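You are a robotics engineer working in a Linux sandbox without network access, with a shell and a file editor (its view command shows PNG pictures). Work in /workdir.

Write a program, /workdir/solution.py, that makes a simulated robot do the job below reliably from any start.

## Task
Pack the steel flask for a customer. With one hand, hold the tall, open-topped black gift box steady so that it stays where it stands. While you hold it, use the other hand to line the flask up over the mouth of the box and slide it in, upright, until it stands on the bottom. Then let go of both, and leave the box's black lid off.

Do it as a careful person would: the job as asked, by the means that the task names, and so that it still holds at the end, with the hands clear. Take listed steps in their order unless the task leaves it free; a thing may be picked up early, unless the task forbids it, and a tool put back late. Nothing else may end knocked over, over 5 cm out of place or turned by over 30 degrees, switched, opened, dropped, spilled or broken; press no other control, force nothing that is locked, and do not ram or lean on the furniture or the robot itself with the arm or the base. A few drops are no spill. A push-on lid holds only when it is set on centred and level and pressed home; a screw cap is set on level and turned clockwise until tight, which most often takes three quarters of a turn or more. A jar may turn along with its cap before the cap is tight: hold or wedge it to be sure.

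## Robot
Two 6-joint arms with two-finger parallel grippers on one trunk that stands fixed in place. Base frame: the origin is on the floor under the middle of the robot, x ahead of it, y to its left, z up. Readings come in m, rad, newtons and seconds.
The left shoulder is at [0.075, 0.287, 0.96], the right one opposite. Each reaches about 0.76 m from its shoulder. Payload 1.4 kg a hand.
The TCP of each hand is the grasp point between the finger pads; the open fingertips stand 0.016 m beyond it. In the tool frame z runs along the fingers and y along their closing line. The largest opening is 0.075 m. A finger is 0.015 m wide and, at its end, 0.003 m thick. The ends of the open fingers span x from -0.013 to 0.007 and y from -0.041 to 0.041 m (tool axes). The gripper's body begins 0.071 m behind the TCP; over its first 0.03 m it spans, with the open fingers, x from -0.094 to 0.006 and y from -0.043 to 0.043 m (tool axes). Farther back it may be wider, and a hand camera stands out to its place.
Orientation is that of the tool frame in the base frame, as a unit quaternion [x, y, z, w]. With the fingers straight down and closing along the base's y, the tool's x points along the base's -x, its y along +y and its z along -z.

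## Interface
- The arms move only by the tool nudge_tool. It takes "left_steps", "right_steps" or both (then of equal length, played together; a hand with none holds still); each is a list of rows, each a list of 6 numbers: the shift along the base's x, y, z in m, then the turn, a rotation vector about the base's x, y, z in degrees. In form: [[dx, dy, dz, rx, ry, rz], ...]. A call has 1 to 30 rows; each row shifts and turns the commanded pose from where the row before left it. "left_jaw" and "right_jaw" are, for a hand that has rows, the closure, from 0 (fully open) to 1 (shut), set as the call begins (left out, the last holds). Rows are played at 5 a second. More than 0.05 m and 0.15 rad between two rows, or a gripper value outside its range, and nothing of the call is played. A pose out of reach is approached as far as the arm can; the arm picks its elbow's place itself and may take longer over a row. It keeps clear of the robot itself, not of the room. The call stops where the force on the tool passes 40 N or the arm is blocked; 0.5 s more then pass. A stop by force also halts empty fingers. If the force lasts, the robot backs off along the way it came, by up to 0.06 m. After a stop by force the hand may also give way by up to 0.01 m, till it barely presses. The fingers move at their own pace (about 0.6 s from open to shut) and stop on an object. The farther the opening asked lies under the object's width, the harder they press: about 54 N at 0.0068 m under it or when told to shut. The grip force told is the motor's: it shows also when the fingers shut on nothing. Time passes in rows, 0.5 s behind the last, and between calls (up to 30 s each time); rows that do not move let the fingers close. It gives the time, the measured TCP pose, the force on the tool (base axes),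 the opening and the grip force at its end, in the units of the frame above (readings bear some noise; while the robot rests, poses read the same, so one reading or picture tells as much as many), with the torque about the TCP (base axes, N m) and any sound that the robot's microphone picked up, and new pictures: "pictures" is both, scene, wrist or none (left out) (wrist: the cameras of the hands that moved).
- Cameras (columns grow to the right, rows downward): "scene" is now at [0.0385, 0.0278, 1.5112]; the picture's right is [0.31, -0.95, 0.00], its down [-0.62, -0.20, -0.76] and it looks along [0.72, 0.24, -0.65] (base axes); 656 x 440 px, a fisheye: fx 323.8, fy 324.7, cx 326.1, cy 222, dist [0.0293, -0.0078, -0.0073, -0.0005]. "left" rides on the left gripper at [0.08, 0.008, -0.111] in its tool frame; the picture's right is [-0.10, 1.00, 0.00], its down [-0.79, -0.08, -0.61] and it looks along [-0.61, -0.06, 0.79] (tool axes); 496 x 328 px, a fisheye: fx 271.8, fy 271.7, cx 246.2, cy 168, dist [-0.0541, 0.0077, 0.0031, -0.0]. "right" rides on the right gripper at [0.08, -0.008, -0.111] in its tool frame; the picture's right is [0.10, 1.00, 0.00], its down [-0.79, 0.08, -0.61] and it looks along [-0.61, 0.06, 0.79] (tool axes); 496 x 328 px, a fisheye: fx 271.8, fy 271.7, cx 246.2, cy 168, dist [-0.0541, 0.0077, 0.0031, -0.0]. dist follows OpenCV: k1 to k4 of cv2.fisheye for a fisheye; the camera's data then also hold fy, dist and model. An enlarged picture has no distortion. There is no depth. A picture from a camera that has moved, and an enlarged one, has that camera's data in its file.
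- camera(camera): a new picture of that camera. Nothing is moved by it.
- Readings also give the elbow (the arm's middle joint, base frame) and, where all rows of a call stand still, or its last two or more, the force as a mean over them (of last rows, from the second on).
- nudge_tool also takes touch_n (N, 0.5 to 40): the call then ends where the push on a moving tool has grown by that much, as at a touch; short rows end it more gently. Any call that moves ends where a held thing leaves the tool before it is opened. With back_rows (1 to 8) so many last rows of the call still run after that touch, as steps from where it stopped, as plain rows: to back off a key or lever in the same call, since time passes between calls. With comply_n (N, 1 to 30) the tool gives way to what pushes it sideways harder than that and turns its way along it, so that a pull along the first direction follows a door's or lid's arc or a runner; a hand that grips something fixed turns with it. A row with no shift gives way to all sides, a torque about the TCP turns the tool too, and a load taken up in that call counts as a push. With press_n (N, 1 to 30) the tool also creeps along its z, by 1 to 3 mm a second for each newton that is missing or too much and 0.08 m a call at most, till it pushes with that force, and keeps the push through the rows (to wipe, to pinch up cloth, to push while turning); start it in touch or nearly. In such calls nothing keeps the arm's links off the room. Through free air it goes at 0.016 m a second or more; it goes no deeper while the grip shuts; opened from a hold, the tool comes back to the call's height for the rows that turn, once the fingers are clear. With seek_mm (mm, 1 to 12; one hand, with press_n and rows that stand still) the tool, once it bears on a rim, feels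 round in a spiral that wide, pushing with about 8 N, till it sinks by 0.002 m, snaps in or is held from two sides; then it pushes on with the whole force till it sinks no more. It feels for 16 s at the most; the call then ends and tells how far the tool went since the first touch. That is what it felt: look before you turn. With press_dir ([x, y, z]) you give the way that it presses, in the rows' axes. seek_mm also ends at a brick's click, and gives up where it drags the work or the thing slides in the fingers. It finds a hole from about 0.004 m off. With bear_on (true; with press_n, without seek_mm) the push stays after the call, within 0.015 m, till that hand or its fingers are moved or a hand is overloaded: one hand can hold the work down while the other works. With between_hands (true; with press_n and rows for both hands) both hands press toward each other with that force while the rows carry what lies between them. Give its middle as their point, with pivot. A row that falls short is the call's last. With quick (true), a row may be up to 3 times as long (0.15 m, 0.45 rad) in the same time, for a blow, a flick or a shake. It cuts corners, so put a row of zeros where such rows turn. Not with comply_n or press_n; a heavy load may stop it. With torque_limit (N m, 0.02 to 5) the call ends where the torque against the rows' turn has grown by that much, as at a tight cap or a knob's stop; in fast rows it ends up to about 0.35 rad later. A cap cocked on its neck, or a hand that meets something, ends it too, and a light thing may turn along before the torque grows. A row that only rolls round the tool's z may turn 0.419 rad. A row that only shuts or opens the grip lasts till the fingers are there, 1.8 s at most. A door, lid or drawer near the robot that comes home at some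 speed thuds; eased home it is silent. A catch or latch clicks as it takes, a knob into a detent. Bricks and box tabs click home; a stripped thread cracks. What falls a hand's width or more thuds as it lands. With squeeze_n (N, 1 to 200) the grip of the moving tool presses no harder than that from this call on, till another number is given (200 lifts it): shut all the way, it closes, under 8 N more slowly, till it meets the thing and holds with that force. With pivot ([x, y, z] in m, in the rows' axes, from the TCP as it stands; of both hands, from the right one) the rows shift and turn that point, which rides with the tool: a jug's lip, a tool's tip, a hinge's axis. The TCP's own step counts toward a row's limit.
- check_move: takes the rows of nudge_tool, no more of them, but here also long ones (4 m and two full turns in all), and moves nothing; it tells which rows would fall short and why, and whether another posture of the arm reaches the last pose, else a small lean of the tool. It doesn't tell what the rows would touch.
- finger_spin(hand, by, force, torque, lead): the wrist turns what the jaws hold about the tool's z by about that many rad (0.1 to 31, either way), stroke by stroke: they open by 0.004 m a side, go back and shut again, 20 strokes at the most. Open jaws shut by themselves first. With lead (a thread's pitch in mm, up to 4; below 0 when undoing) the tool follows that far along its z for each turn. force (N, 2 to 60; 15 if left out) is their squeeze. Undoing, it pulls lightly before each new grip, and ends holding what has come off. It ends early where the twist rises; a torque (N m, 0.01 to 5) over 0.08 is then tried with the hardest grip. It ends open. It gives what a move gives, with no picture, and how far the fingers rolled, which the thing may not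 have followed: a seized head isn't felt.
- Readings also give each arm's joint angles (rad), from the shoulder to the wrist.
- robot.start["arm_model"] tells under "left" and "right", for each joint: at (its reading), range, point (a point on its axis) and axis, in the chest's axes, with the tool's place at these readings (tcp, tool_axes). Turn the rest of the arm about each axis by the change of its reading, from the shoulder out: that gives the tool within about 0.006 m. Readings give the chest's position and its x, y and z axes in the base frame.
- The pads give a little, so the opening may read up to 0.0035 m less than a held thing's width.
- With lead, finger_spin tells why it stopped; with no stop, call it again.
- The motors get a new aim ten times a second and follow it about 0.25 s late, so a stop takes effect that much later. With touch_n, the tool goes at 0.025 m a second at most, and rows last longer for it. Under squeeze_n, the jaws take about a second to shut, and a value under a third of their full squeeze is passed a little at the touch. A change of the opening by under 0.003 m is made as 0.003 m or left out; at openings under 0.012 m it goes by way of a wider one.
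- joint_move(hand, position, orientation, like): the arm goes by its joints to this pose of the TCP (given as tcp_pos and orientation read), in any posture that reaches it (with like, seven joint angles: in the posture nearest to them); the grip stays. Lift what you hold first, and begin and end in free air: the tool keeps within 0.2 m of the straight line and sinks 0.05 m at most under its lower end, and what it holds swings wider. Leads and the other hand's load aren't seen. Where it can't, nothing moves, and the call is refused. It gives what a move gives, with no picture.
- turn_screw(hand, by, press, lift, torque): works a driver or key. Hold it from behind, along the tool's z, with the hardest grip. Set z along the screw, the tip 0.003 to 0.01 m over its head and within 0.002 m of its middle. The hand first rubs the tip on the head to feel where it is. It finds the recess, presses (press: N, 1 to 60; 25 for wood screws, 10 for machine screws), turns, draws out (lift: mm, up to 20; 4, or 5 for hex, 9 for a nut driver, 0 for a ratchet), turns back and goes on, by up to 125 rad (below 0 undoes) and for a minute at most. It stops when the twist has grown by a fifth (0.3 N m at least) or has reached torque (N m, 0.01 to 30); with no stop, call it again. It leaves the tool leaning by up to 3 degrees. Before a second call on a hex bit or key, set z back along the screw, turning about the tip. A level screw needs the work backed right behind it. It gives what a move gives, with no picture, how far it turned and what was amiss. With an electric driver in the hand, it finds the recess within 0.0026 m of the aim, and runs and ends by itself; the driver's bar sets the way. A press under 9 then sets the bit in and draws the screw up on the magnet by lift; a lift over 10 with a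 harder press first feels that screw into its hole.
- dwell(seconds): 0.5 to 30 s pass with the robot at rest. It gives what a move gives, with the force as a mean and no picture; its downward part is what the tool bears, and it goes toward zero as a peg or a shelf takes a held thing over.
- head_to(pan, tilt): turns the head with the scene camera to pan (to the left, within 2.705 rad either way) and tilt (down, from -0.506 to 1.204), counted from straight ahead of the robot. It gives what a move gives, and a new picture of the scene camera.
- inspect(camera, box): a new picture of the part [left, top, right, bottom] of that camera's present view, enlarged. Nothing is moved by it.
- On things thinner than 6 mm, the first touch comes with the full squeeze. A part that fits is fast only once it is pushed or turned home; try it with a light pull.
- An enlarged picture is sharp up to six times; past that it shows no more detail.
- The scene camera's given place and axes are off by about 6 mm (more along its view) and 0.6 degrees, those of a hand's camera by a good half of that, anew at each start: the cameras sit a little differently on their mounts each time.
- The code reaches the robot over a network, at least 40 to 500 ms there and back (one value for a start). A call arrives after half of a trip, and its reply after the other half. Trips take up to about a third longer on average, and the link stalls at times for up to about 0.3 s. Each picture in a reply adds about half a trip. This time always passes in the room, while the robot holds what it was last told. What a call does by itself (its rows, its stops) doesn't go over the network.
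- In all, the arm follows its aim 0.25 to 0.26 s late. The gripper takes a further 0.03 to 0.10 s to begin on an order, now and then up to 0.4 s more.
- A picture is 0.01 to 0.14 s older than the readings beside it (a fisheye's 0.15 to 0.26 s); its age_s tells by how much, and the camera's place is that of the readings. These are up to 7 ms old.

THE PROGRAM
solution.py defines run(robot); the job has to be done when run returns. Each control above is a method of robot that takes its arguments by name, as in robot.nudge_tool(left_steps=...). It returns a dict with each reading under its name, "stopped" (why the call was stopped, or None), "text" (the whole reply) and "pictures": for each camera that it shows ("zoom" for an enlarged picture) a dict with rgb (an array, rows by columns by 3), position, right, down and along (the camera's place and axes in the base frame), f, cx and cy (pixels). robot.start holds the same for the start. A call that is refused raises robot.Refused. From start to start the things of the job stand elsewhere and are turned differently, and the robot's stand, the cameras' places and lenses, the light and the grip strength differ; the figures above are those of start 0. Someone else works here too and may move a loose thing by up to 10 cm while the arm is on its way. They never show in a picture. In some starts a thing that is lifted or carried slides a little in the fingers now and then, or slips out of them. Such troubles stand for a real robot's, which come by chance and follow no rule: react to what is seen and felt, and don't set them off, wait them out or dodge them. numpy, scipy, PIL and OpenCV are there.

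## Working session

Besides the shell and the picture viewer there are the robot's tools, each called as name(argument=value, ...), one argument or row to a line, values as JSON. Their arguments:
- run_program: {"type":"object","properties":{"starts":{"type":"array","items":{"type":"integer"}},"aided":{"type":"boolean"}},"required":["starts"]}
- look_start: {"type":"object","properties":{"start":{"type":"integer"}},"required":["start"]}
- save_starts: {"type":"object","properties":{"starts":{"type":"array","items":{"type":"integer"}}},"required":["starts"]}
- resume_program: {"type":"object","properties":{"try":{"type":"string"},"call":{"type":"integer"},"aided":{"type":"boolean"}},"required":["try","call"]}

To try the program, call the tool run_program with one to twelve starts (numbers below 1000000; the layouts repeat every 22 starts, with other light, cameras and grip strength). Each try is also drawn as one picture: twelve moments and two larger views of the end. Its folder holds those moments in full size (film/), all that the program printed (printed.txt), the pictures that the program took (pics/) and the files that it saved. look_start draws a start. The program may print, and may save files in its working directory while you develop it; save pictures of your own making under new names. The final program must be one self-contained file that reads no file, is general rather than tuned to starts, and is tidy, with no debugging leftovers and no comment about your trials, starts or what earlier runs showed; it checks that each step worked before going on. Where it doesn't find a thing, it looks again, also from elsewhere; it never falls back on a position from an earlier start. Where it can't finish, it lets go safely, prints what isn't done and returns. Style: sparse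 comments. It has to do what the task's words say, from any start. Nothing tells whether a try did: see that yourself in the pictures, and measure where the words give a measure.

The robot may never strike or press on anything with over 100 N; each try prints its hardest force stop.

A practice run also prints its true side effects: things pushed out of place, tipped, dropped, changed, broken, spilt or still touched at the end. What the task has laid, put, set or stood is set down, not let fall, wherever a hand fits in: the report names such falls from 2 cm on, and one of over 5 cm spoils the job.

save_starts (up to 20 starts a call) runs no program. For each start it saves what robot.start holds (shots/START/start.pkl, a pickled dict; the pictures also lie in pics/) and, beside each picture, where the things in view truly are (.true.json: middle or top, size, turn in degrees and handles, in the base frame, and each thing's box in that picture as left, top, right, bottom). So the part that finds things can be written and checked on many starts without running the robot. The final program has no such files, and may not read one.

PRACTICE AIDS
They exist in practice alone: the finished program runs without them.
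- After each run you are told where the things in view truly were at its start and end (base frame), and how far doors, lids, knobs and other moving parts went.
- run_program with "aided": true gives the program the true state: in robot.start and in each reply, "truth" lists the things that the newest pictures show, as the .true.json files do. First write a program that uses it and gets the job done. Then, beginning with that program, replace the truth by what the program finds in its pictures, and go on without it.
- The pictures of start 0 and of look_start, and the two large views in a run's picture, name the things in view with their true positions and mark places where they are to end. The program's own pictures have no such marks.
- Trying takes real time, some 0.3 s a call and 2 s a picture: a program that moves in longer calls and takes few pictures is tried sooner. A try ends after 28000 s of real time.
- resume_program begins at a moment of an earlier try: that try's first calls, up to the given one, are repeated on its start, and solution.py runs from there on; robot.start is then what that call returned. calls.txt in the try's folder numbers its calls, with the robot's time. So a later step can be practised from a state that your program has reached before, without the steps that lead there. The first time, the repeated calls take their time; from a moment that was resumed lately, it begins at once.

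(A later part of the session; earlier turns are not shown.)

```bash
cd /workdir && cat src/job.py
```

```text
BOX_SQUEEZE, FLASK_SQUEEZE = 12, 60
CARRY_STEP = 0.014
ROUNDS, IDLE_ROUNDS, TOO_HARD = 14, 4, 12
HALF_TURNS = [turn(UP * a) for a in np.arange(8) * np.pi / 8]
LYING_TURNS = [tool_axes(a, 0) for a in np.arange(0, 360, 4) * DEG]
FLASK_BOUNDS = cuboid((-0.036, 0.036), (-0.036, 0.036), (0.008, -FLASK_HEIGHT - 0.008))
CAP_BOUNDS = cuboid((-0.03, 0.03), (-0.03, 0.03), (0.006, -0.08))
MOUTH_BOUNDS = cuboid((-0.045, 0.045), (-0.036, 0.036), (-0.07, 0.05))
FOOT = -UP * FLASK_HEIGHT


def like(flask, other):
    """The flask's pose, spun about its own axis to agree with the other."""
    return Pose(flask.pos, between(other.R[:, 2], flask.R[:, 2]) @ other.R)


def best_supported(guesses):
    return max(guesses, key=lambda g: g.support, default=None)


def wide_search(view, flask):
    return search(view, flask_outline, Guess(*flask, (0.012, 0.012, 0.006), 0.04), 0.03, (-0.012, 0, 0.012), np.linspace(-0.08, 0.08, 7))


class Job:
    def __init__(self, robot):
        self.rig = Rig(robot)
        self.packer = self.rig.left
        self.table = 0.8
        self.box = self.flask = self.lid = None
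        self.stand = self.gripped_box = None
        self.packing = self.route = self.picked = None
        self.trail, self.backdrop = [], []

    @property
    def holder(self):
        return self.packer.other

    # Finding things

    def park(self, arm):
        yaw = -arm.mirror * 22 * DEG
        pose = Pose(arm.chain.points[0] * [1, 1, 0] + 0.36 * heading(yaw) + UP * 1.16, tool_axes(yaw, 12 * DEG))
        arm.error = Pose(np.zeros(3))
        if np.linalg.norm(arm.pose.pos - pose.pos) > 0.03:
            arm.travel(pose, self.table + 0.27)

    def outlooks(self):
        """Pictures of the counter, first from the head and then from the hands, each with a way to look closer."""
        heights = (self.table, self.table + 0.19)
        for pan, strips in ((0, ((-0.02, 0.38), (-0.38, 0.08))), (0.3, ((0.15, 0.5), (-0.15, 0.2))), (-0.3, ((-0.5, -0.15), (-0.2, 0.15)))):
            self.rig.turn_head(pan, 0.92)
            yield [self.rig.look(cuboid((0.28, 0.68), ys, heights)) for ys in strips], self.rig.look
        self.rig.turn_head(0.0, 0.92)
        for arm in (self.packer, self.holder):
            yaw = arm.mirror * 35 * DEG
            arm.travel(Pose(arm.chain.points[0] * [1, 1, 0] + 0.33 * heading(yaw) + UP * 1.13, tool_axes(yaw, 60 * DEG)), self.table + 0.27)
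            yield [arm.look(cuboid((0.28, 0.68), (-0.4, 0.4), heights))], arm.look
            self.park(arm)

    def novelty(self, shape, place):
        """A place's support, less what the counter showed there while the flask still stood."""
        if stands(place):
            return place.support
        before = [fit(tile, shape, Guess(*place, 0.002, 0.01), widths=(1.5, 0.9), least=0.85).support for tile in self.backdrop]
        return place.support - 0.8 * max(before, default=0)

    def find(self, outlook, shape, height, bounds, turns, enough, hidden=()):
        """Scans the counter, then confirms and measures the best places in a close picture."""
        tiles, look = outlook
        places = [(self.novelty(shape, g), g) for tile in tiles for g in scan(tile.behind(hidden), shape, self.table + height, turns)]
        tried = []
        for novelty, place in sorted(places, key=lambda p: -p[0]):
            if novelty > 0.45 * enough and all(np.linalg.norm(place.pos - g.pos) > 0.03 for g in tried):
                view = look(place.at(bounds)).hide(hidden)
                prior = Guess(*(upright(place) if stands(place) else place), 0.012, 0.01, 0.1)
                tried.append(search(view, shape, prior, 0.008, depths=(-0.012, 0, 0.012), least=0.75))
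                if len(tried) == 3 or stands(place) and tried[-1].support > enough + 0.12:
                    break
        return best_supported(g for g in tried if g.support > enough)

    def find_box(self, outlook):
        box = self.find(outlook, box_outline, BOX_HEIGHT, box_corners(0.012), HALF_TURNS, 0.55)
        if box:
            self.box, self.table = box, box.pos[2] - BOX_HEIGHT
            lids = [g for tile in outlook[0] for g in scan(tile.behind([box.at(box_corners())]), lid_outline, self.table + LID_HEIGHT, HALF_TURNS)]
            self.lid = best_supported(g for g in lids if g.support > 0.45)
        return box

    def survey(self):
        box = None
        for outlook in self.outlooks():
            box = box or self.find_box(outlook)
            if box is None:
                continue
            hidden = [box.at(box_corners())]
            self.flask = (self.find(outlook, flask_outline, FLASK_HEIGHT, FLASK_BOUNDS, [np.eye(3)], 0.37, hidden)
                          or self.find(outlook, flask_outline, FLASK_RADIUS, FLASK_BOUNDS, LYING_TURNS, 0.47, hidden))
            if self.flask:
                self.backdrop = self.backdrop or (outlook[0] if stands(self.flask) else [])
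                self.let_go()
                return
        raise Trouble(f"the {'flask' if box else 'box'} isn't in sight")

    def is_packed(self):
        """Whether the flask's cap shows in the mouth, as high as when it stands on the bottom."""
        view = self.rig.look(self.box.at(box_corners(0.02)))
        box = search(view, box_outline, Guess(*self.box, (0.01, 0.01, 0.001), 0.01, 0.06), 0.02)
        view = view.behind([box.at(box_corners()[1::2])] + near_walls(box, view.origin))
        cap = search(view, cap_top_outline, Guess(box.at(UP * PROUD), box.R, (0.008, 0.008, 0.002), 0.01), 0.016)
        along, across, _ = box.inverse().at(cap.pos)
        note('packed', at=box.inverse().at(cap.pos) * 1000, box=box.support, cap=cap.support)
        return box.support > 0.35 and cap.support > 0.4 and abs(along) < 0.02 and abs(across) < 0.009

    # Taking hold

    def overlook(self, arm, tool, thing):
        """A pose above everything near the thing from which the hand's camera sees it."""
        if not stands(thing):
            return backed(tool, 0.085)
        bearing, options = arm.bearing(thing.pos), []
        yaw = bearing + np.clip(wrap(yaw_of(tool.R[:, 2]) - bearing), -40 * DEG, 40 * DEG)
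        pos = backed(tool, 0.06).pos * [1, 1, 0] + UP * (self.table + FLASK_HEIGHT + 0.06)
        for back, pitch in itertools.product((0, 0.03, 0.06, 0.09), (45, 38)):
            pose = Pose(pos - heading(yaw) * back, tool_axes(yaw, pitch * DEG))
            found = posture(arm, [pose], OPEN)
            if found:
                options.append((found[1] + 20 * back - pitch / 25 + crowding(ball_gap(found[0][0], arm.other.balls()), 0.04), pose))
        if not options:
            raise Trouble("a thing is out of reach")
        return cheapest(options)[1]

    def sight(self, arm, shape, expected, wide):
        if shape is flask_outline and stands(expected):
            bounds, spins = CAP_BOUNDS, (0,)
        else:
            bounds, spins = FLASK_BOUNDS if shape is flask_outline else box_corners(0.006), (-0.1, -0.05, 0, 0.05, 0.1)
        if wide:
            view = arm.look(expected.at(bounds * [1.6, 1.6, 1] + UP * 0.02))
            found = search(view, shape, Guess(*expected, 0.015, 0.06, 0.1), 0.04, np.linspace(-0.024, 0.024, 5), np.linspace(-0.09, 0.09, 5), spins)
        else:
            view = arm.look(expected.at(bounds))
            found = search(view, shape, Guess(*expected, 0.005, 0.02, 0.06), 0.012, (-0.006, 0, 0.006), (-0.02, 0, 0.02), spins)
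        if found.support < (0.4 if stands(expected) else 0.36 if wide else 0.3):
            raise Trouble("a thing isn't where it was")
        return found

    def approach(self, arm, shape, thing, grip, standoff, within):
        """Closes in by stages, looking after each. Gives the thing's pose as this arm reads it."""
        def station(seen, back, up=0.0):
            return backed((spinless(seen) if shape is flask_outline else seen) * grip, back, up, seen.R[:, 2])

        arm.travel(self.overlook(arm, station(thing, 0), thing), self.table + FLASK_HEIGHT + 0.04)
        seen = self.sight(arm, shape, thing, True)
        arm.settle(station(seen, 0.055, 0.015), 0.02)
        seen = self.sight(arm, shape, seen, True)
        for back in (standoff, 0):
            for _ in range(3):
                arm.settle(station(seen, back), within)
                seen = self.sight(arm, shape, seen, False)
                miss = arm.pose.inverse() * station(seen, back)
                if np.abs(miss.pos / within)[[1] if back else [0, 1, 2]].max() < 1.8:
                    break
            else:
                raise Trouble(f"the {arm.side} hand doesn't get into place")
        return seen

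    def hold_box(self, hold):
        arm = self.holder
        note('hold', skew=hold.skew / DEG, pitch=hold.pitch / DEG, depth=hold.depth)
        seen = self.approach(arm, box_outline, self.box, hold.grip, 0.038, np.array([0.004, 0.0012, 0.003]))
        arm.grip(BOX_SQUEEZE)
        self.check_hold()
        seen = self.sight(arm, box_outline, seen, False)
        if np.linalg.norm((seen.pos - self.box.pos)[:2]) > 0.018:
            self.box = upright(seen.shifted(UP * (self.box.pos[2] - seen.pos[2])))
        arm.register(seen, self.box)
        view = self.rig.look(self.box.at(box_corners(0.025)))
        box = search(view, box_outline, Guess(*self.box, (0.01, 0.01, 0.001), 0.004, 0.06), 0.025, spins=(-0.08, 0, 0.08))
        if box.support < 0.35:
            raise Trouble("the held box isn't in sight")
        arm.register(seen, box)
        self.box, self.stand, self.gripped_box = box, box, seen

    def check_hold(self):
        if not 0.058 < self.holder.width < 0.0735:
            raise Trouble("the box isn't in the fingers")

    def take_flask(self, grip):
        arm = self.packer
        within = np.array([0.0015, 0.002, 0.002] if stands(self.flask) else [0.004, 0.002, 0.003])
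        seen = self.approach(arm, flask_outline, self.flask, grip, 0.03 if stands(self.flask) else 0.04, within)
        arm.grip(FLASK_SQUEEZE)
        if not self.has_flask():
            raise Trouble("the fingers missed the flask")
        self.picked, self.trail = self.sight(arm, flask_outline, seen, False), []
        arm.held = arm.pose.inverse() * self.picked
        if stands(self.flask):
            resting = Pose([*self.picked.pos[:2], self.table + FLASK_HEIGHT], self.box.R)
        else:
            resting = Pose([*self.picked.pos[:2], self.table + FLASK_RADIUS], tool_axes(yaw_of(self.picked.R[:, 2]), 0))
        arm.register(self.picked, like(resting, self.picked))
        arm.take_weight()
        self.check_grip()
        if arm.held.inverse().pos[2] > -0.005:
            raise Trouble("the flask has slid to the edge of the fingers")

    # Moving a fallen or badly placed flask

    def shift_flask(self, wanted):
        """Stands the flask on bare counter near the wanted place, or lays it so that this can be done next."""
        spots = bare_spots(self.rig.look(cuboid((0.24, 0.66), (-0.42, 0.42), [self.table])), self.box.at(-UP * BOX_HEIGHT))
        spots = np.column_stack([spots, 15 * np.linalg.norm(spots[:, :2] - wanted[:2], axis=1)])
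        cost, grip, place, arm = cheapest((*best_shift(arm, self.flask, self.box, self.lid, spots), arm) for arm in (self.packer, self.holder))
        note('shift', cost=float(cost), arm=arm.side, grip=grip and grip.pos * 1000, place=place and place.pos * 1000, axis=place and place.R[:, 2])
        if cost > 25:
            raise Trouble("no hand can get at the flask")
        self.packer = arm
        self.take_flask(grip)
        offset = (arm.pose * arm.error).pos - arm.pose.pos
        self.bring((place * grip).shifted(UP * 0.07 - offset))
        arm.register(arm.pose, arm.pose.shifted(offset))
        expected = self.flask_now()
        seen = wide_search(self.rig.look(expected.at(FLASK_BOUNDS * 1.2)), expected)
        if seen.support > 0.35:
            arm.register(arm.pose * arm.held, like(seen, expected))
        self.set_down(like(place, expected) * arm.held.inverse() * arm.error.inverse())

    def bring(self, tool):
        """Carries the flask low over the counter where the way is clear, else over the box."""
        arm, low = self.packer, self.table + 0.065
        clear = all(box_gap(arm.hand_and_load(q), thing) > 0.03 for q in arm.path(tool, low) for thing in (self.box, self.lid) if thing)
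        arm.travel(tool, low if clear else self.table + BOX_HEIGHT + 0.045)

    def set_down(self, tool):
        """Lowers the flask till the counter keeps the hand from following its aim."""
        arm = self.packer
        arm.settle(tool.shifted(UP * 0.025), 0.006)
        arm.go(Pose(tool.pos + UP * 0.012, arm.aim.R), tool.shifted(-UP * 0.003), step=0.005)
        for _ in range(8):
            if arm.pose.pos[2] - arm.aim.pos[2] > 0.009:
                break
            arm.go(arm.aim.shifted(-UP * 0.005), step=0.004)
        arm.go(arm.aim.shifted(UP * 0.006), step=0.004)
        self.open_on_flask()

    # Following the held flask

    def has_flask(self):
        return 2 * CAP_RADIUS - 0.004 < self.packer.width < 2 * FLASK_RADIUS + 0.002

    def flask_now(self):
        return self.packer.pose * self.packer.error * self.packer.held

    def foot(self):
        """Where the flask's foot is, in the box's axes from the middle of its mouth."""
        return self.box.inverse().at(self.flask_now().at(FOOT))

    def check_grip(self):
        """Looks whether the flask has slid or swung in the fingers."""
        arm = self.packer
        if not self.has_flask():
            raise Trouble("the flask has left the fingers")
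        expected = arm.pose * arm.held
        view = arm.look(expected.at(CAP_BOUNDS if stands(self.picked) else FLASK_BOUNDS)).hide([(arm.to_scene.inverse() * self.box).at(box_corners(0.004))])
        same = fit(view, flask_outline, Guess(*expected, 0.0005, 0.004), widths=(2.5, 1.3))
        seen = search(view, flask_outline, Guess(*expected, 0.004, 0.04), 0.016)
        if seen.support < 0.4:
            swung = [arm.pose * Pose(np.zeros(3), turn([0, angle * DEG, 0])) * arm.held for angle in (-24, -16, -8, 0, 8, 16, 24)]
            seen = best_supported(search(view, flask_outline, Guess(*pose, 0.006, 0.06), 0.02, (-0.006, 0, 0.006)) for pose in swung)
        if seen.support > max(0.35, same.support + 0.08):
            arm.held = arm.pose.inverse() * like(seen, expected)
        note('held', top=self.packer.held.pos * 1000, axis=self.packer.held.R[1:, 2] / DEG, same=same.support, new=seen.support)

    def measure(self, wide=False):
        """Finds the held flask against the box with the scene camera and the holding hand's camera."""
        self.check_hold()
        self.check_grip()
        expected = self.flask_now()
        view = self.rig.look(np.vstack([expected.at(FLASK_BOUNDS), self.box.at(box_corners(0.006))]))
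        box = search(view.behind(flask_solids(expected)), box_outline, Guess(*self.stand, (0.003, 0.003, 0.0004), 0.01, 0.03), 0.012)
        self.box = box if box.support > 0.35 else self.box
        view = view.behind(near_walls(self.box, view.origin))
        flask = search(view, flask_outline, Guess(*expected, 0.003, 0.015), 0.008)
        if wide or flask.support < 0.3:
            flask = wide_search(view, expected)
        if flask.support < 0.27:
            raise Trouble("the held flask isn't in sight")
        note('rel', by='scene', foot=(self.box.inverse() * flask).at(FOOT) * 1000, tilt=(self.box.inverse() * flask).R[:2, 2] / DEG)
        if not wide:
            flask = self.side_look(flask, unit(expected.at(FOOT) - view.origin))
            note('rel', by='side', foot=(self.box.inverse() * flask).at(FOOT) * 1000, tilt=(self.box.inverse() * flask).R[:2, 2] / DEG)
        self.packer.register(self.packer.pose * self.packer.held, like(flask, expected))

    def side_look(self, flask, ray):
        """Settles how far along the scene camera's ray the flask is."""
        view = self.holder.look(self.gripped_box.at(MOUTH_BOUNDS))
        box = search(view, box_outline, Guess(*self.gripped_box, 0.002, 0.006, 0.02), 0.005)
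        if box.support < 0.4:
            return flask
        to_holder = box * self.box.inverse()
        view = view.behind([box.at(box_corners())])
        for doubt in (0.003, 0.008):
            side = search(view, flask_outline, flask.loosened(doubt / 5, doubt, doubt * ray).carried(to_holder), 2 * doubt)
            if side.support > 0.42:
                return to_holder.inverse() * side
        return flask

    def mouth_look(self):
        """Finds the mouth with the packing hand's camera, once that is low enough to see it."""
        arm = self.packer
        expected = arm.to_scene.inverse() * self.box
        view = arm.look(expected.at(MOUTH_BOUNDS))
        box = search(view, box_outline, Guess(*expected, 0.003, 0.006, 0.03), 0.012, (-0.005, 0, 0.005))
        if box.support > 0.4:
            arm.register(box, self.box)
        note('mouth', foot=self.foot() * 1000, tilt=(self.box.inverse() * self.flask_now()).R[:2, 2] / DEG, s=box.support)

    # Packing

    def goal(self, depth, aside=0.0, slack=0.0):
        """The tool's reading that has the foot that deep in the box. A tilt within slack is left as it is."""
        now = self.packer.pose * self.packer.error
        axis = between(UP, self.stand.R[:, 2]) @ self.packing.axis(depth)
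        R = between(now.R @ self.packer.held.R[:, 2], axis) @ now.R
        R = turn(axis * wrap(self.packing.hand_yaw(depth) + np.pi / 2 - yaw_of(R[:, 1]))) @ R
        change = turn_vec(R @ now.R.T)
        R = turn(change * max(0, 1 - slack / (np.linalg.norm(change) + 1e-9))) @ now.R
        return Pose(self.box.at(foot_place(depth, aside)) - R @ self.packer.held.at(FOOT), R) * self.packer.error.inverse()

    def carry(self):
        arm = self.packer
        lifted, wide, beside = (pose * arm.error.inverse() for pose in self.route)
        self.trail = [arm.aim.shifted(UP * (lifted.pos[2] - arm.pose.pos[2])), arm.corrected(wide), arm.corrected(beside)]
        arm.go(*self.trail, step=CARRY_STEP)
        self.measure(wide=True)
        arm.go(arm.aim.shifted(UP * max(0, HOVER - self.foot()[2])), arm.corrected(self.goal(-HOVER)), step=0.012)
        self.measure()

    def line_up(self, aside):
        """Sinks toward the rim in short steps while it centres the foot over the mouth."""
        def ready(slack):
            along, across, height = self.foot()
            return height < -0.006 or abs(along) < 0.006 and abs(across - aside) < slack and height < 0.012

        for k in range(6):
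            if ready(0.001 + 0.00015 * k):
                return
            for _ in range(4):
                height = self.foot()[2]
                sink = np.clip(height - 0.008, 0, 0.005) if height > 0.002 else -0.005
                self.packer.go(self.packer.corrected(self.goal(sink - height, aside, 0.012), 0.85), step=0.008)
                if ready(0.0008):
                    break
            self.measure()

    def enter(self):
        arm = self.packer
        for aside in (0, 0, 0.002, -0.002, 0.004, -0.004):
            self.line_up(aside)
            if np.linalg.norm(self.foot()[:2] / [0.012, 0.007]) > 1:
                raise Trouble("the flask doesn't come over the mouth")
            arm.go(arm.corrected(self.goal(0.014, aside, 0.02)), step=0.004)
            if self.foot()[2] > -0.012:
                arm.go(arm.aim.shifted(-UP * 0.01), step=0.004)
            self.measure()
            along, across, height = self.foot()
            if height < -0.009 and abs(along) < 0.02 and abs(across) < 0.012:
                return
            note('blocked', foot=self.foot() * 1000)
            arm.go(arm.aim.shifted(UP * 0.042), step=0.008)
            self.measure()
        raise Trouble("the flask won't enter the box")

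    def way_down(self):
        """How far the hand can sink till the flask stands or the fingers meet the rim."""
        arm = self.packer
        edges = np.vstack([stroke(*finger_corners(arm.width, side)[[k, 5]])[:, :3] for side in (1, -1) for k in (2, 3)])
        edges = (self.box.inverse() * arm.pose * arm.error).at(edges)
        out = (np.abs(edges[:, :2]) - NECK_HALF).max(1)
        return min(BOX_HEIGHT - BOX_FLOOR + self.foot()[2], *edges[np.abs(out + 0.0005) < 0.0025, 2], 1.0)

    def sink_to(self, depth):
        arm = self.packer
        goal = self.goal(depth)
        aim = arm.corrected(goal)
        arm.go(aim.shifted(UP * max(0, goal.pos[2] - 0.012 - aim.pos[2])), step=0.005)

    def lower(self):
        self.sink_to(0.045)
        self.measure()
        self.sink_to(0.085)
        self.check_grip()
        for depth in (0.12, 0.145):
            self.sink_to(depth)
            self.mouth_look()
        for _ in range(5):
            before = self.packer.pose.pos[2]
            self.sink_to(max(self.way_down(), 0) + 0.004 - self.foot()[2])
            self.mouth_look()
            note('end', way=self.way_down() * 1000)
            if self.way_down() < 0.005 and before - self.packer.pose.pos[2] < 0.0015:
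                return
        if self.way_down() > 0.016:
            raise Trouble("the flask sticks in the box")

    # Letting go

    def open_on_flask(self):
        self.packer.open(self.packer.width + 0.0065)
        self.packer.held = None

    def put_back(self):
        """Sets the flask down where it was taken."""
        arm = self.packer
        down = self.picked * arm.held.inverse()
        if self.trail and np.linalg.norm(self.foot()[:2]) < 0.07:
            depths = [depth for depth in (0.09, 0.03) if depth < -self.foot()[2]] + [-HOVER]
            arm.go(*(self.goal(depth).shifted(UP * 0.018) for depth in depths), step=0.01)
        if np.linalg.norm((arm.pose.pos - down.pos)[:2]) > 0.03:
            if self.trail:
                arm.go(*self.trail[::-1], step=CARRY_STEP)
            else:
                self.bring(down.shifted(UP * 0.06))
        self.set_down(down)

    def free(self, arm):
        """Sets down what the hand carries, opens it, draws it back and parks it."""
        if arm.held and self.has_flask():
            self.put_back()
        arm.held = None
        if arm.width < OPEN - 0.002:
            arm.open()
        if arm.pose.pos[2] < self.table + FLASK_HEIGHT + 0.012 and arm.calibrated:
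            with contextlib.suppress(Trouble):
                arm.go(backed(arm.pose, 0.05), step=0.012)
        self.park(arm)

    def let_go(self):
        self.free(self.packer)
        self.free(self.holder)

    # The whole job

    def pack(self, hold):
        self.hold_box(hold)
        arm = self.packer
        _, self.packing, yaw, self.route = best_way(arm, pack_options(arm, self.box, self.flask), self.flask, self.box, self.holder.balls())
        if self.route is None:
            raise Trouble("the flask can't be brought over the box")
        note('packing', cost=_, **{k: v / DEG for k, v in vars(self.packing).items()})
        self.take_flask(cap_grip(np.zeros(3), yaw, self.packing.pitch))
        self.carry()
        self.enter()
        self.lower()
        self.open_on_flask()
        arm.go(arm.pose.shifted(UP * 0.04), step=0.01)

    def advance(self):
        """One round: looks, then packs the flask, or first moves it to where it can be packed from."""
        self.let_go()
        for arm in (self.holder, self.packer):
            if not arm.calibrated:
                arm.calibrate()
        self.survey()
        arm = self.rig.left if yaw_of(self.flask.pos) > yaw_of(self.box.pos) else self.rig.right
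        cost, hold = best_job(arm, facing(self.box, arm.other), self.flask, self.lid) if stands(self.flask) else (np.inf, None)
        note('job', cost=float(cost), arm=arm.side)
        if cost > TOO_HARD:
            options = []
            for other in (arm, arm.other):
                beside = Pose(self.box.at(UP * PROUD) - [0.03, other.mirror * 0.17, 0])
                options.append((best_job(other, facing(self.box, other.other), beside, self.lid)[0], beside.pos))
            better, wanted = cheapest(options)
            if better < cost - 4:
                self.shift_flask(wanted)
                return
        if cost == np.inf:
            raise Trouble("the box is out of reach")
        self.packer, self.box = arm, facing(self.box, arm.other)
        self.pack(hold)

    def work(self):
        """Goes round after round till the flask is packed, or several in a row haven't got hold of it."""
        idle = 0
        for _ in range(ROUNDS):
            picked = self.picked
            for step in (self.advance, self.let_go):
                try:
                    step()
                except Trouble as why:
                    print(f"Trouble: {why}")
            if self.picked and self.is_packed():
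                return True
            idle = idle + 1 if self.picked is picked else 0
            if idle == IDLE_ROUNDS:
                break
        return False

    def run(self):
        print("The flask stands in the box." if self.work() else "Not done: the flask isn't packed.")
        for arm in (self.packer, self.holder):
            try:
                self.free(arm)
            except Trouble as why:
                print(f"Not done: the {arm.side} hand may not be clear: {why}")


def run(robot):
    Job(robot).run()
```

```bash
cd /workdir && cat src/kin.py src/vis.py src/shapes.py
```

```text
import contextlib
import copy
import itertools

import cv2
import numpy as np
from scipy.spatial.transform import Rotation as Rot

DEG = np.pi / 180
UP = np.array([0.0, 0.0, 1.0])
JOINTS = [0, 1, 3, 4, 5, 6]


def unit(v):
    v = np.asarray(v, float)
    return v / np.linalg.norm(v, axis=-1, keepdims=True)


def turn(vec):
    return cv2.Rodrigues(np.asarray(vec, float))[0]


def turn_vec(R):
    return cv2.Rodrigues(np.ascontiguousarray(R))[0].ravel()


def heading(yaw):
    return np.array([np.cos(yaw), np.sin(yaw), 0.0])


def tool_axes(yaw, pitch):
    """Fingers point toward yaw, pitch below level, and close along a level line."""
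    z = heading(yaw) * np.cos(pitch) - UP * np.sin(pitch)
    y = heading(yaw + np.pi / 2)
    return np.column_stack([np.cross(y, z), y, z])


def between(a, b):
    """The smallest turn that takes direction a to b."""
    axis = np.cross(a, b)
    size = np.linalg.norm(axis) + 1e-12
    return turn(axis / size * np.arctan2(size, a @ b))


def yaw_of(v):
    return float(np.arctan2(v[1], v[0]))


def wrap(angle):
    return (angle + np.pi) % (2 * np.pi) - np.pi


class Pose:
    def __init__(self, pos, R=None):
        self.pos, self.R = np.array(pos, float), np.eye(3) if R is None else R

    def __iter__(self):
        return iter((self.pos, self.R))

    def __mul__(self, other):
        return Pose(self.at(other.pos), self.R @ other.R)

    def at(self, local):
        return np.asarray(local) @ self.R.T + self.pos

    def inverse(self):
        return Pose(-self.pos @ self.R, self.R.T)

    def shifted(self, by):
        return Pose(self.pos + by, self.R)

    def toward(self, other, share):
        return Pose(self.pos + share * (other.pos - self.pos), turn(share * turn_vec(other.R @ self.R.T)) @ self.R)


class Chain:
    def __init__(self, start, side):
        m = start["arm_model"][side]
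        origin, axes = np.array(start["chest position"]), np.array(start["chest axes"]).T
        self.at = np.array(m["at"])[JOINTS]
        self.lo, self.hi = np.array(m["range"])[JOINTS].T
        self.points = np.array(m["point"])[JOINTS] @ axes.T + origin
        self.axes = unit(np.array(m["axis"])[JOINTS] @ axes.T)
        self.tcp = axes @ np.array(m["tcp"]) + origin
        self.R = Rot.from_matrix(axes @ np.array(m["tool_axes"]).T).as_matrix()

    def forward(self, q):
        R, t = np.eye(3), np.zeros(3)
        points, axes = [], []
        for p, a, d in zip(self.points, self.axes, q - self.at):
            points.append(R @ p + t)
            axes.append(R @ a)
            step = turn(a * d)
            t = t + R @ (p - step @ p)
            R = R @ step
        return R @ self.tcp + t, R @ self.R, np.array(points), np.array(axes)

    def pose(self, q):
        return Pose(*self.forward(q)[:2])

    def step(self, goal, q, damping):
        """Joint angles nearer to the goal, and how far from it q is."""
        pos, R, points, axes = self.forward(q)
        miss = np.r_[goal.pos - pos, 0.2 * turn_vec(goal.R @ R.T)]
        J = np.vstack([np.cross(axes, pos - points).T, 0.2 * axes.T])
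        dq = np.linalg.solve(J.T @ J + damping * np.eye(6), J.T @ miss)
        return np.clip(q + dq * 0.4 / max(0.4, np.abs(dq).max()), self.lo, self.hi), np.linalg.norm(miss)

    def solve(self, goal, q):
        for _ in range(40):
            q, miss = self.step(goal, q, 1e-5)
            if miss < 2e-4:
                return q
        return None

    def margin(self, q):
        return float(np.minimum(q - self.lo, self.hi - q).min())


class Camera:
    def __init__(self, pic):
        self.size = np.array(np.shape(pic["rgb"])[1::-1])
        self.origin = np.array(pic["position"], float)
        self.axes = Rot.from_matrix([pic["right"], pic["down"], pic["along"]]).as_matrix()
        self.f = np.array([pic["f"], pic.get("fy", pic["f"])])
        self.centre = np.array([pic["cx"], pic["cy"]])
        self.dist = pic["dist"] if pic.get("model") == "fisheye" else None

    @property
    def pose(self):
        return Pose(self.origin, self.axes.T)

    @pose.setter
    def pose(self, pose):
        self.origin, self.axes = pose.pos, pose.R.T

    def project(self, points):
        d = (points - self.origin) @ self.axes.T
        if self.dist is None:
            return self.centre + self.f * d[..., :2] / np.maximum(d[..., 2:], 1e-4)
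        r = np.linalg.norm(d[..., :2], axis=-1, keepdims=True) + 1e-9
        a = np.arctan2(r, d[..., 2:])
        return self.centre + self.f * d[..., :2] / r * a * np.polyval([*self.dist[::-1], 1], np.minimum(a, 1.4) ** 2)

    def scale(self, point):
        return self.f[0] / np.linalg.norm(point - self.origin)

    def frame(self, points):
        """The square part of the picture that holds the points."""
        uv = np.clip(self.project(points), 0, self.size - 1)
        side = np.clip(np.ptp(uv, axis=0).max(), 90, self.size.min() - 1)
        corner = np.clip((uv.min(0) + uv.max(0) - side) / 2, 0, self.size - 1 - side)
        return [int(c) for c in (*corner, *(corner + side))]


class View(Camera):
    """A picture with its colour gradients and a mask of what other things hide."""

    def __init__(self, pic):
        super().__init__(pic)
        self.rgb = np.asarray(pic["rgb"])
        tone = cv2.GaussianBlur(np.sqrt(self.rgb.astype(np.float32) + 8), (0, 0), 1.0)
        self.gx = cv2.Sobel(tone, -1, 1, 0, scale=0.125)
        self.gy = cv2.Sobel(tone, -1, 0, 1, scale=0.125)
        self.hidden = np.zeros(self.rgb.shape[:2], np.uint8)

    def hide(self, solids):
        for points in solids:
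            points = points[(points - self.origin) @ self.axes[2] > 0.02]
            if len(points) > 2:
                hull = cv2.convexHull(self.project(points).astype(np.int32))
                cv2.fillConvexPoly(self.hidden, hull, 1)
                cv2.polylines(self.hidden, [hull], True, 1, 7)
        return self

    def behind(self, solids):
        view = copy.copy(self)
        view.hidden = self.hidden.copy()
        return view.hide(solids)

    def sees(self, uv):
        inside = ((uv > 3) & (uv < self.size - 4)).all(-1)
        u, v = np.moveaxis(np.clip(uv, 0, self.size - 1).astype(int), -1, 0)
        return inside & (self.hidden[v, u] == 0)

    def trace(self, shape, pos, R, least=0.0):
        """The visible outline: points, pixels, outward normals, weights, dark-inside flags and the weight of a full match.

        A full match counts at least that share of the whole outline.
        """
        rows = shape((self.origin - pos) @ R)
        points = rows[:, :3] @ R.T + pos
        uv = self.project(points)
        along = unit(self.project(points + 1e-4 * rows[:, 3:6] @ R.T) - uv + 1e-9)
        keep = self.sees(uv)
        normal = along[:, ::-1] * [1, -1]
        full = max(least * rows[:, 6].sum(), rows[keep, 6].sum() + 3)
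        return points[keep], uv[keep], normal[keep], rows[keep, 6], rows[keep, 7] > 0, full

    def edges(self, uv, normal, dark, reach):
        """Offsets and strengths (0 to 1) of the edges that cross each normal."""
        steps = np.arange(-reach - 1, reach + 2)
        along = normal[:, ::-1] * [-1, 1]
        n, t = normal[:, None, :, None], along[:, None, :, None]
        across = aside = 0
        for k in (-3, -1, 1, 3):
            grid = (uv[:, None] + steps[:, None] * normal[:, None] + k * along[:, None]).astype(np.float32)
            g = np.stack([cv2.remap(im, grid, None, cv2.INTER_LINEAR) for im in (self.gx, self.gy)], 2)
            across, aside = across + (g * n).sum(2) / 4, aside + (g * t).sum(2) / 4
        size, off = np.linalg.norm(across, axis=-1), np.linalg.norm(aside, axis=-1)
        strength = edge_strength(size) * (size ** 2 / (size ** 2 + off ** 2 + 1e-9)) ** 4
        strength = strength * np.where(dark[:, None] & (across.sum(-1) < 0), 0.2, 1.0)
        a, b, c = size[:, :-2], size[:, 1:-1], size[:, 2:]
        peak = (b > a) & (b >= c)
        offset = steps[1:-1] + peak * 0.5 * (c - a) / np.maximum(2 * b - a - c, 1e-9)
        return offset, strength[:, 1:-1] * peak

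    def edge_maps(self, cell):
        """For 24 directions of the normal, the edge strength near each cell: of either sign, and dark inside."""
        cols, rows = self.size // cell
        total = (self.gx ** 2 + self.gy ** 2).sum(-1) + 1e-9
        strength = edge_strength(np.sqrt(total))
        xx, xy, yy = [(a * b).sum(-1) / total for a, b in ((self.gx, self.gx), (self.gx, self.gy), (self.gy, self.gy))]
        sx, sy = self.gx.sum(-1), self.gy.sum(-1)
        maps = np.zeros((2, 24, rows, cols), np.float32)
        for k in range(24):
            c, s = float(np.cos(k * np.pi / 12)), float(np.sin(k * np.pi / 12))
            m = strength * cv2.pow(c * c * xx + 2 * c * s * xy + s * s * yy, 8) * (c * sx + s * sy > 0)
            m = cv2.dilate(cv2.blur(m, (3, 3)), np.ones((cell | 1, cell | 1), np.uint8))
            maps[1, k] = cv2.resize(m[:rows * cell, :cols * cell], (cols, rows), interpolation=cv2.INTER_AREA)
        maps[0] = np.maximum(maps[1], np.roll(maps[1], 12, 0))
        return maps - 0.7 * maps.mean(1, keepdims=True)


def edge_strength(size):
    return 0.6 * size ** 2 / (size ** 2 + 0.17 ** 2) + 0.4 * size / (size + 0.8)


def direction_bin(normal):
    return np.round(np.arctan2(normal[..., 1], normal[..., 0]) * 12 / np.pi).astype(int) % 24


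class Guess(Pose):
    """A pose, and how well it is known: information over a shift (m) and a turn (rad)."""

    def __init__(self, pos, R, shift=1.0, tilt=1.0, spin=None, info=None):
        super().__init__(pos, R)
        spread = np.r_[np.broadcast_to(shift, 3), tilt, tilt, tilt if spin is None else spin]
        self.info = np.diag(spread ** -2.0) if info is None else info
        self.support = 0.0

    def offset(self, pos, R):
        return np.r_[pos - self.pos, turn_vec(R @ self.R.T)]

    def loosened(self, shift, tilt, way):
        """The same guess with more doubt, the most of it along way."""
        way = np.r_[way, 0, 0, 0]
        spread = np.linalg.inv(self.info) + np.diag([shift ** 2] * 3 + [tilt ** 2] * 3) + np.outer(way, way)
        return Guess(*self, info=np.linalg.inv(spread))

    def carried(self, frame):
        both = np.kron(np.eye(2), frame.R)
        return Guess(*(frame * self), info=both @ self.info @ both.T)

    def surprise(self, other):
        d = self.offset(other.pos, other.R)
        return float(d @ self.info @ d)


def fit(view, shape, prior, begin=None, widths=(5.0, 2.5, 1.3), least=0.0):
    """Pulls a shape's outline onto the nearest edges. support is the share of it that lies on edges."""
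    pos, R = begin or prior
    for width in widths:
        points, uv, normal, weight, dark, full = view.trace(shape, pos, R, least)
        if len(points) < 8:
            return Guess(pos, R, info=prior.info)
        slope = np.stack([((view.project(points + 1e-5 * e) - uv) * normal).sum(1) / 1e-5 for e in np.eye(3)], 1)
        J = np.hstack([slope, np.cross(points - pos, slope)])
        offset, strength = view.edges(uv, normal, dark, int(3 * width) + 2)
        step, index = np.zeros(6), np.arange(len(J))
        for _ in range(5):
            match = strength * np.exp(-0.5 * ((offset - (J @ step)[:, None]) / width) ** 2)
            best = match.argmax(1)
            w = weight * match[index, best] / (1.0 + width) ** 2
            info = prior.info + (J.T * w) @ J
            step = np.linalg.solve(info, (J.T * w) @ offset[index, best] - prior.info @ prior.offset(pos, R))
        pos, R = pos + step[:3], turn(step[3:]) @ R
    found = Guess(pos, R, info=info)
    found.support = float(weight @ match[index, best] / full)
    return found


def slide(view, shape, begins, reach, ways, least):
    """Slides the outline of each beginning pose up to reach (m) along two ways. Gives the matches, best first."""
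    scale = view.scale(begins[len(begins) // 2][0])
    cell = int(np.clip(0.0015 * scale, 2, 6))
    n = int(reach * scale / cell) + 1
    maps = np.pad(view.edge_maps(cell), [(0, 0), (0, 0), (n, n + 1), (n, n + 1)])
    windows = np.lib.stride_tricks.sliding_window_view(maps, (2 * n + 1, 2 * n + 1), (2, 3))
    grid = np.stack(np.meshgrid(*[np.arange(-n, n + 1)] * 2), -1)
    matches = []
    for pos, R in begins:
        points, uv, normal, weight, dark, full = view.trace(shape, pos, R, least)
        if len(uv) < 8:
            continue
        u, v = (uv // cell).astype(int).T
        score = np.tensordot(weight.astype(np.float32), windows[dark.astype(int), direction_bin(normal), v, u], 1)
        score = score / full - 0.02 * (grid ** 2).sum(-1) / n ** 2
        slope = np.stack([(view.project(points + 1e-4 * way) - uv).mean(0) for way in ways], 1) / 1e-4
        for _ in range(2):
            best = np.unravel_index(score.argmax(), score.shape)
            matches.append((score[best], pos + np.linalg.solve(slope, grid[best] * cell) @ ways, R))
            score[np.abs(grid - grid[best]).max(-1) < 4] = -1
    return [m[1:] for m in sorted(matches, key=lambda m: -m[0])]


def search(view, shape, prior, reach, depths=(0,), rolls=(0,), spins=(0,), least=0.0):
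    """Finds a shape near its expected pose."""
    ray = unit(prior.pos - view.origin)
    level = unit(ray * [1, 1, 0])
    begins = [(prior.pos + ray * d, turn(level * a) @ turn(UP * b) @ prior.R) for d in depths for a in rolls for b in spins]
    matches = slide(view, shape, begins, reach, view.axes[:2], least)
    fits = [fit(view, shape, prior, match, least=least) for match in matches[:7] + [prior]]
    best = max(fits, key=lambda g: g.support - 0.003 * prior.surprise(g))
    return fit(view, shape, prior, best, (2.5, 1.3), least)


def scan(view, shape, height, turns):
    """Places all over the counter where the shape may be, best first."""
    step = 0.055 if len(turns) < 20 else 0.09
    begins = [(np.array([x, y, height]), R) for x in np.arange(0.27, 0.73, step) for y in np.arange(-0.42, 0.49, step) for R in turns]
    picked = []
    for pos, R in slide(view, shape, begins, 0.58 * step, np.eye(3)[:2], 0.85):
        if sum(np.linalg.norm(pos - p) < 0.04 for p, _ in picked) < 3:
            picked.append((pos, R))
        if len(picked) == 18:
            break
    fits = [fit(view, shape, Guess(pos, R, (0.02, 0.02, 0.012), 0.008, 0.2), widths=(3.0, 1.5, 0.9), least=0.85) for pos, R in picked]
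    return sorted(fits, key=lambda g: -g.support)


def bare_spots(view, known):
    """Rows of a point on the counter and its distance to the nearest edge or hidden place. known is a point on the counter."""
    cell = 0.004
    points = np.stack(np.meshgrid(np.arange(0.24, 0.66, cell), np.arange(-0.42, 0.42, cell), known[2:]), -1)[:, :, 0]
    uv = view.project(points).astype(np.float32)
    edges = cv2.dilate(np.sqrt((view.gx ** 2 + view.gy ** 2).sum(-1)), np.ones((3, 3), np.uint8))
    plain = (cv2.remap(edges, uv, None, cv2.INTER_LINEAR) < 0.3) & view.sees(uv)
    labels = cv2.connectedComponents(plain.astype(np.uint8), connectivity=4)[1]
    large = np.bincount(labels.ravel())[labels] * cell ** 2 > 0.03
    counter = np.pad(large & np.isin(labels, labels[plain & (points[..., 0] > min(known[0], 0.5))]), 1)
    room = cv2.distanceTransform(counter.astype(np.uint8), cv2.DIST_L2, 5)[1:-1, 1:-1] * cell
    return np.dstack([points, room])[::8, ::8].reshape(-1, 4)


def stroke(a, b, weight=1.0, eye=None, inner=None, gap=0.003):
    """Outline rows along a line. With inner, a point on its dark side, it runs so that the normal points away from that."""
    a, b = np.array(a, float), np.array(b, float)
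    if inner is not None and np.cross(b - a, a - eye) @ (inner - a) > 0:
        a, b = b, a
    n = max(1, int(np.linalg.norm(b - a) / gap))
    points = a + (b - a) * ((np.arange(n) + 0.5) / n)[:, None]
    return np.hstack([points, np.tile([*unit(b - a), weight, inner is not None], (n, 1))])


def arc(radius, z, middle, half, weight=1.0):
    a = middle + np.linspace(-half, half, max(2, int(2 * half * radius / 0.0025)))
    c, s, one = np.cos(a), np.sin(a), np.ones(len(a))
    return np.column_stack([radius * c, radius * s, z * one, -s, c, 0 * one, weight * one, 0 * one])


BOX_HALF, NECK_HALF = np.array([0.0424, 0.032]), np.array([0.0403, 0.0298])
BOX_HEIGHT, NECK_HEIGHT, BOX_FLOOR, LID_HEIGHT = 0.176, 0.018, 0.002, 0.043
FLASK_RADIUS, CAP_RADIUS = 0.026, 0.0235
FLASK_HEIGHT, CAP_HEIGHT, SHOULDER_DEPTH = 0.186, 0.035, 0.0455
CAP_FILLET, FOOT_FILLET = 0.0024, 0.002
PROUD = FLASK_HEIGHT + BOX_FLOOR - BOX_HEIGHT
OPEN = 0.075


def rounded_rim(eye, radius, z, fillet, side, middle, half):
    rows = arc(radius - fillet, z - side * fillet, middle, half)
    out = unit(np.cross(rows[:, 3:6], eye - rows[:, :3]))
    rows[:, :3] += fillet * out * np.sign(out[:, 2:]) * side
    return rows


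def flask_outline(eye):
    """The flask as seen from eye. Its origin is the middle of the cap's top."""
    far, toward = max(np.hypot(*eye[:2]), 0.03), np.arctan2(eye[1], eye[0])
    rows = [rounded_rim(eye, CAP_RADIUS, 0, CAP_FILLET, 1, toward + np.pi * (eye[2] > 0), 1.3),
            rounded_rim(eye, FLASK_RADIUS, -FLASK_HEIGHT, FOOT_FILLET, -1, toward + np.pi * (eye[2] < -FLASK_HEIGHT), 1.4),
            arc(CAP_RADIUS - 0.0005, -CAP_HEIGHT, toward, 1.2)]
    if eye[2] > 0.02:
        rows += [arc(CAP_RADIUS - 0.0003, -0.0012, toward, 1.3, 0.4), arc(FLASK_RADIUS, -SHOULDER_DEPTH, toward, 1.3, 0.4)]
    for radius, top, bottom in ((CAP_RADIUS, 0.003, CAP_HEIGHT - 0.001), (FLASK_RADIUS, SHOULDER_DEPTH + 0.002, FLASK_HEIGHT - 0.003)):
        for side in (1, -1):
            limb = radius * heading(toward + side * np.arccos(radius / far))
            rows.append(stroke(limb - UP * top, limb - UP * bottom))
    return np.vstack(rows)


def cap_top_outline(eye):
    rows = flask_outline(eye)
    return rows[rows[:, 2] > -PROUD]


def stack_outline(eye, tiers):
    """Black cuboids (half sizes, top depth, bottom depth), one under the other."""
    hx, hy = tiers[-1][0]
    front = [eye[0] > hx, eye[1] > hy, eye[0] < -hx, eye[1] < -hy]
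    signs = np.array([[1, -1, 0], [1, 1, 0], [-1, 1, 0], [-1, -1, 0]])
    rings = [(signs * [*half, 0] - UP * top, signs * [*half, 0] - UP * bottom) for half, top, bottom in tiers]
    rim, foot = rings[0][0], rings[-1][1]
    lines = []
    for i in range(4):
        j = (i + 1) % 4
        if front[i] != front[i - 1]:
            lines += [(top[i], bottom[i]) for top, bottom in rings]
        if front[i] != (eye[2] > 0):
            lines.append((rim[i], rim[j]))
        if front[i]:
            lines.append((foot[i], foot[j]))
    return np.vstack([stroke(a, b, 1.0, eye, foot.mean(0) / 2) for a, b in lines])


def box_outline(eye):
    """The box as seen from eye. Its origin is the middle of the mouth, its x the long way."""
    return stack_outline(eye, [(NECK_HALF, 0, NECK_HEIGHT), (BOX_HALF, NECK_HEIGHT, BOX_HEIGHT)])


def lid_outline(eye):
    return stack_outline(eye, [(BOX_HALF, 0, LID_HEIGHT)])


def finger_corners(opening, side):
    corners = [(-41.5, 0, -36), (-6.3, 0, 15.5), (6.5, 0, 15.2), (6.5, 2.6, 15.2), (8.7, 6.1, -14.1), (13.7, 17.7, -55.8)]
    return (np.array(corners) / 1000 + [0, opening / 2, 0]) * [1, side, 1]


def open_hand_outline(eye, mirror):
    """The open fingers and the rails between them, in the tool frame."""
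    rows = []
    for side in (1, -1):
        corners, inner = finger_corners(OPEN, side), np.array([0.012, side * 0.0395, -0.05])
        rows += [stroke(a, b, 1.0, eye, inner) for a, b in zip(corners, corners[1:])]
    for x, side in ((0.008, mirror), (-0.0123, -mirror)):
        rows.append(stroke((x, side * 0.005, -0.064), (x, side * 0.024, -0.064), 1.5, eye, np.array([-0.03, 0, -0.08])))
    return np.vstack(rows)


def cuboid(xs, ys, zs):
    return np.array([(x, y, z) for x in xs for y in ys for z in zs])


def hand_solids(opening):
    """Convex parts of a hand in its tool frame, as its own camera sees them."""
    fingers = [np.vstack([finger_corners(opening, side), cuboid((0.016, -0.055), side * (opening / 2 + np.array([0, 0.018])), [-0.07])])
               for side in (1, -1)]
    return fingers + [cuboid((0.008, -0.06), (-0.055, 0.055), (-0.064, -0.1))]


def flask_solids(flask):
    return [flask.at(np.vstack([arc(FLASK_RADIUS + 0.002, z, 0, np.pi)[:, :3] for z in (0, -FLASK_HEIGHT - 0.002)]))]


def box_corners(margin=0.0):
    hx, hy = BOX_HALF + margin
    return cuboid((-hx, hx), (-hy, hy), (margin, -BOX_HEIGHT - margin))


def near_walls(box, eye):
    corners, eye = box_corners(), box.inverse().at(eye)
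    return [box.at(corners[corners[:, k] * eye[k] > 0]) for k in (0, 1) if abs(eye[k]) > BOX_HALF[k]]


def box_gap(balls, box):
    local = box.inverse().at(balls[:, :3])
    out = np.maximum(np.column_stack([np.abs(local[:, :2]) - BOX_HALF, local[:, 2]]), 0)
    return float((np.linalg.norm(out, axis=1) - balls[:, 3]).min())


def flask_gap(balls, flask):
    local = flask.inverse().at(balls[:, :3])
    out = np.maximum([np.hypot(local[:, 0], local[:, 1]) - FLASK_RADIUS, local[:, 2], -FLASK_HEIGHT - local[:, 2]], 0)
    return float((np.linalg.norm(out, axis=0) - balls[:, 3]).min())


def flask_balls(flask):
    return np.column_stack([flask.at(-UP * np.linspace(0.02, FLASK_HEIGHT - 0.008, 7)[:, None]), np.full(7, FLASK_RADIUS + 0.002)])


def lowest(balls):
    return float((balls[:, 2] - balls[:, 3]).min())


def ball_gap(a, b):
    return float((np.linalg.norm(a[:, None, :3] - b[:, :3], axis=-1) - a[:, 3:] - b[:, 3]).min())
```

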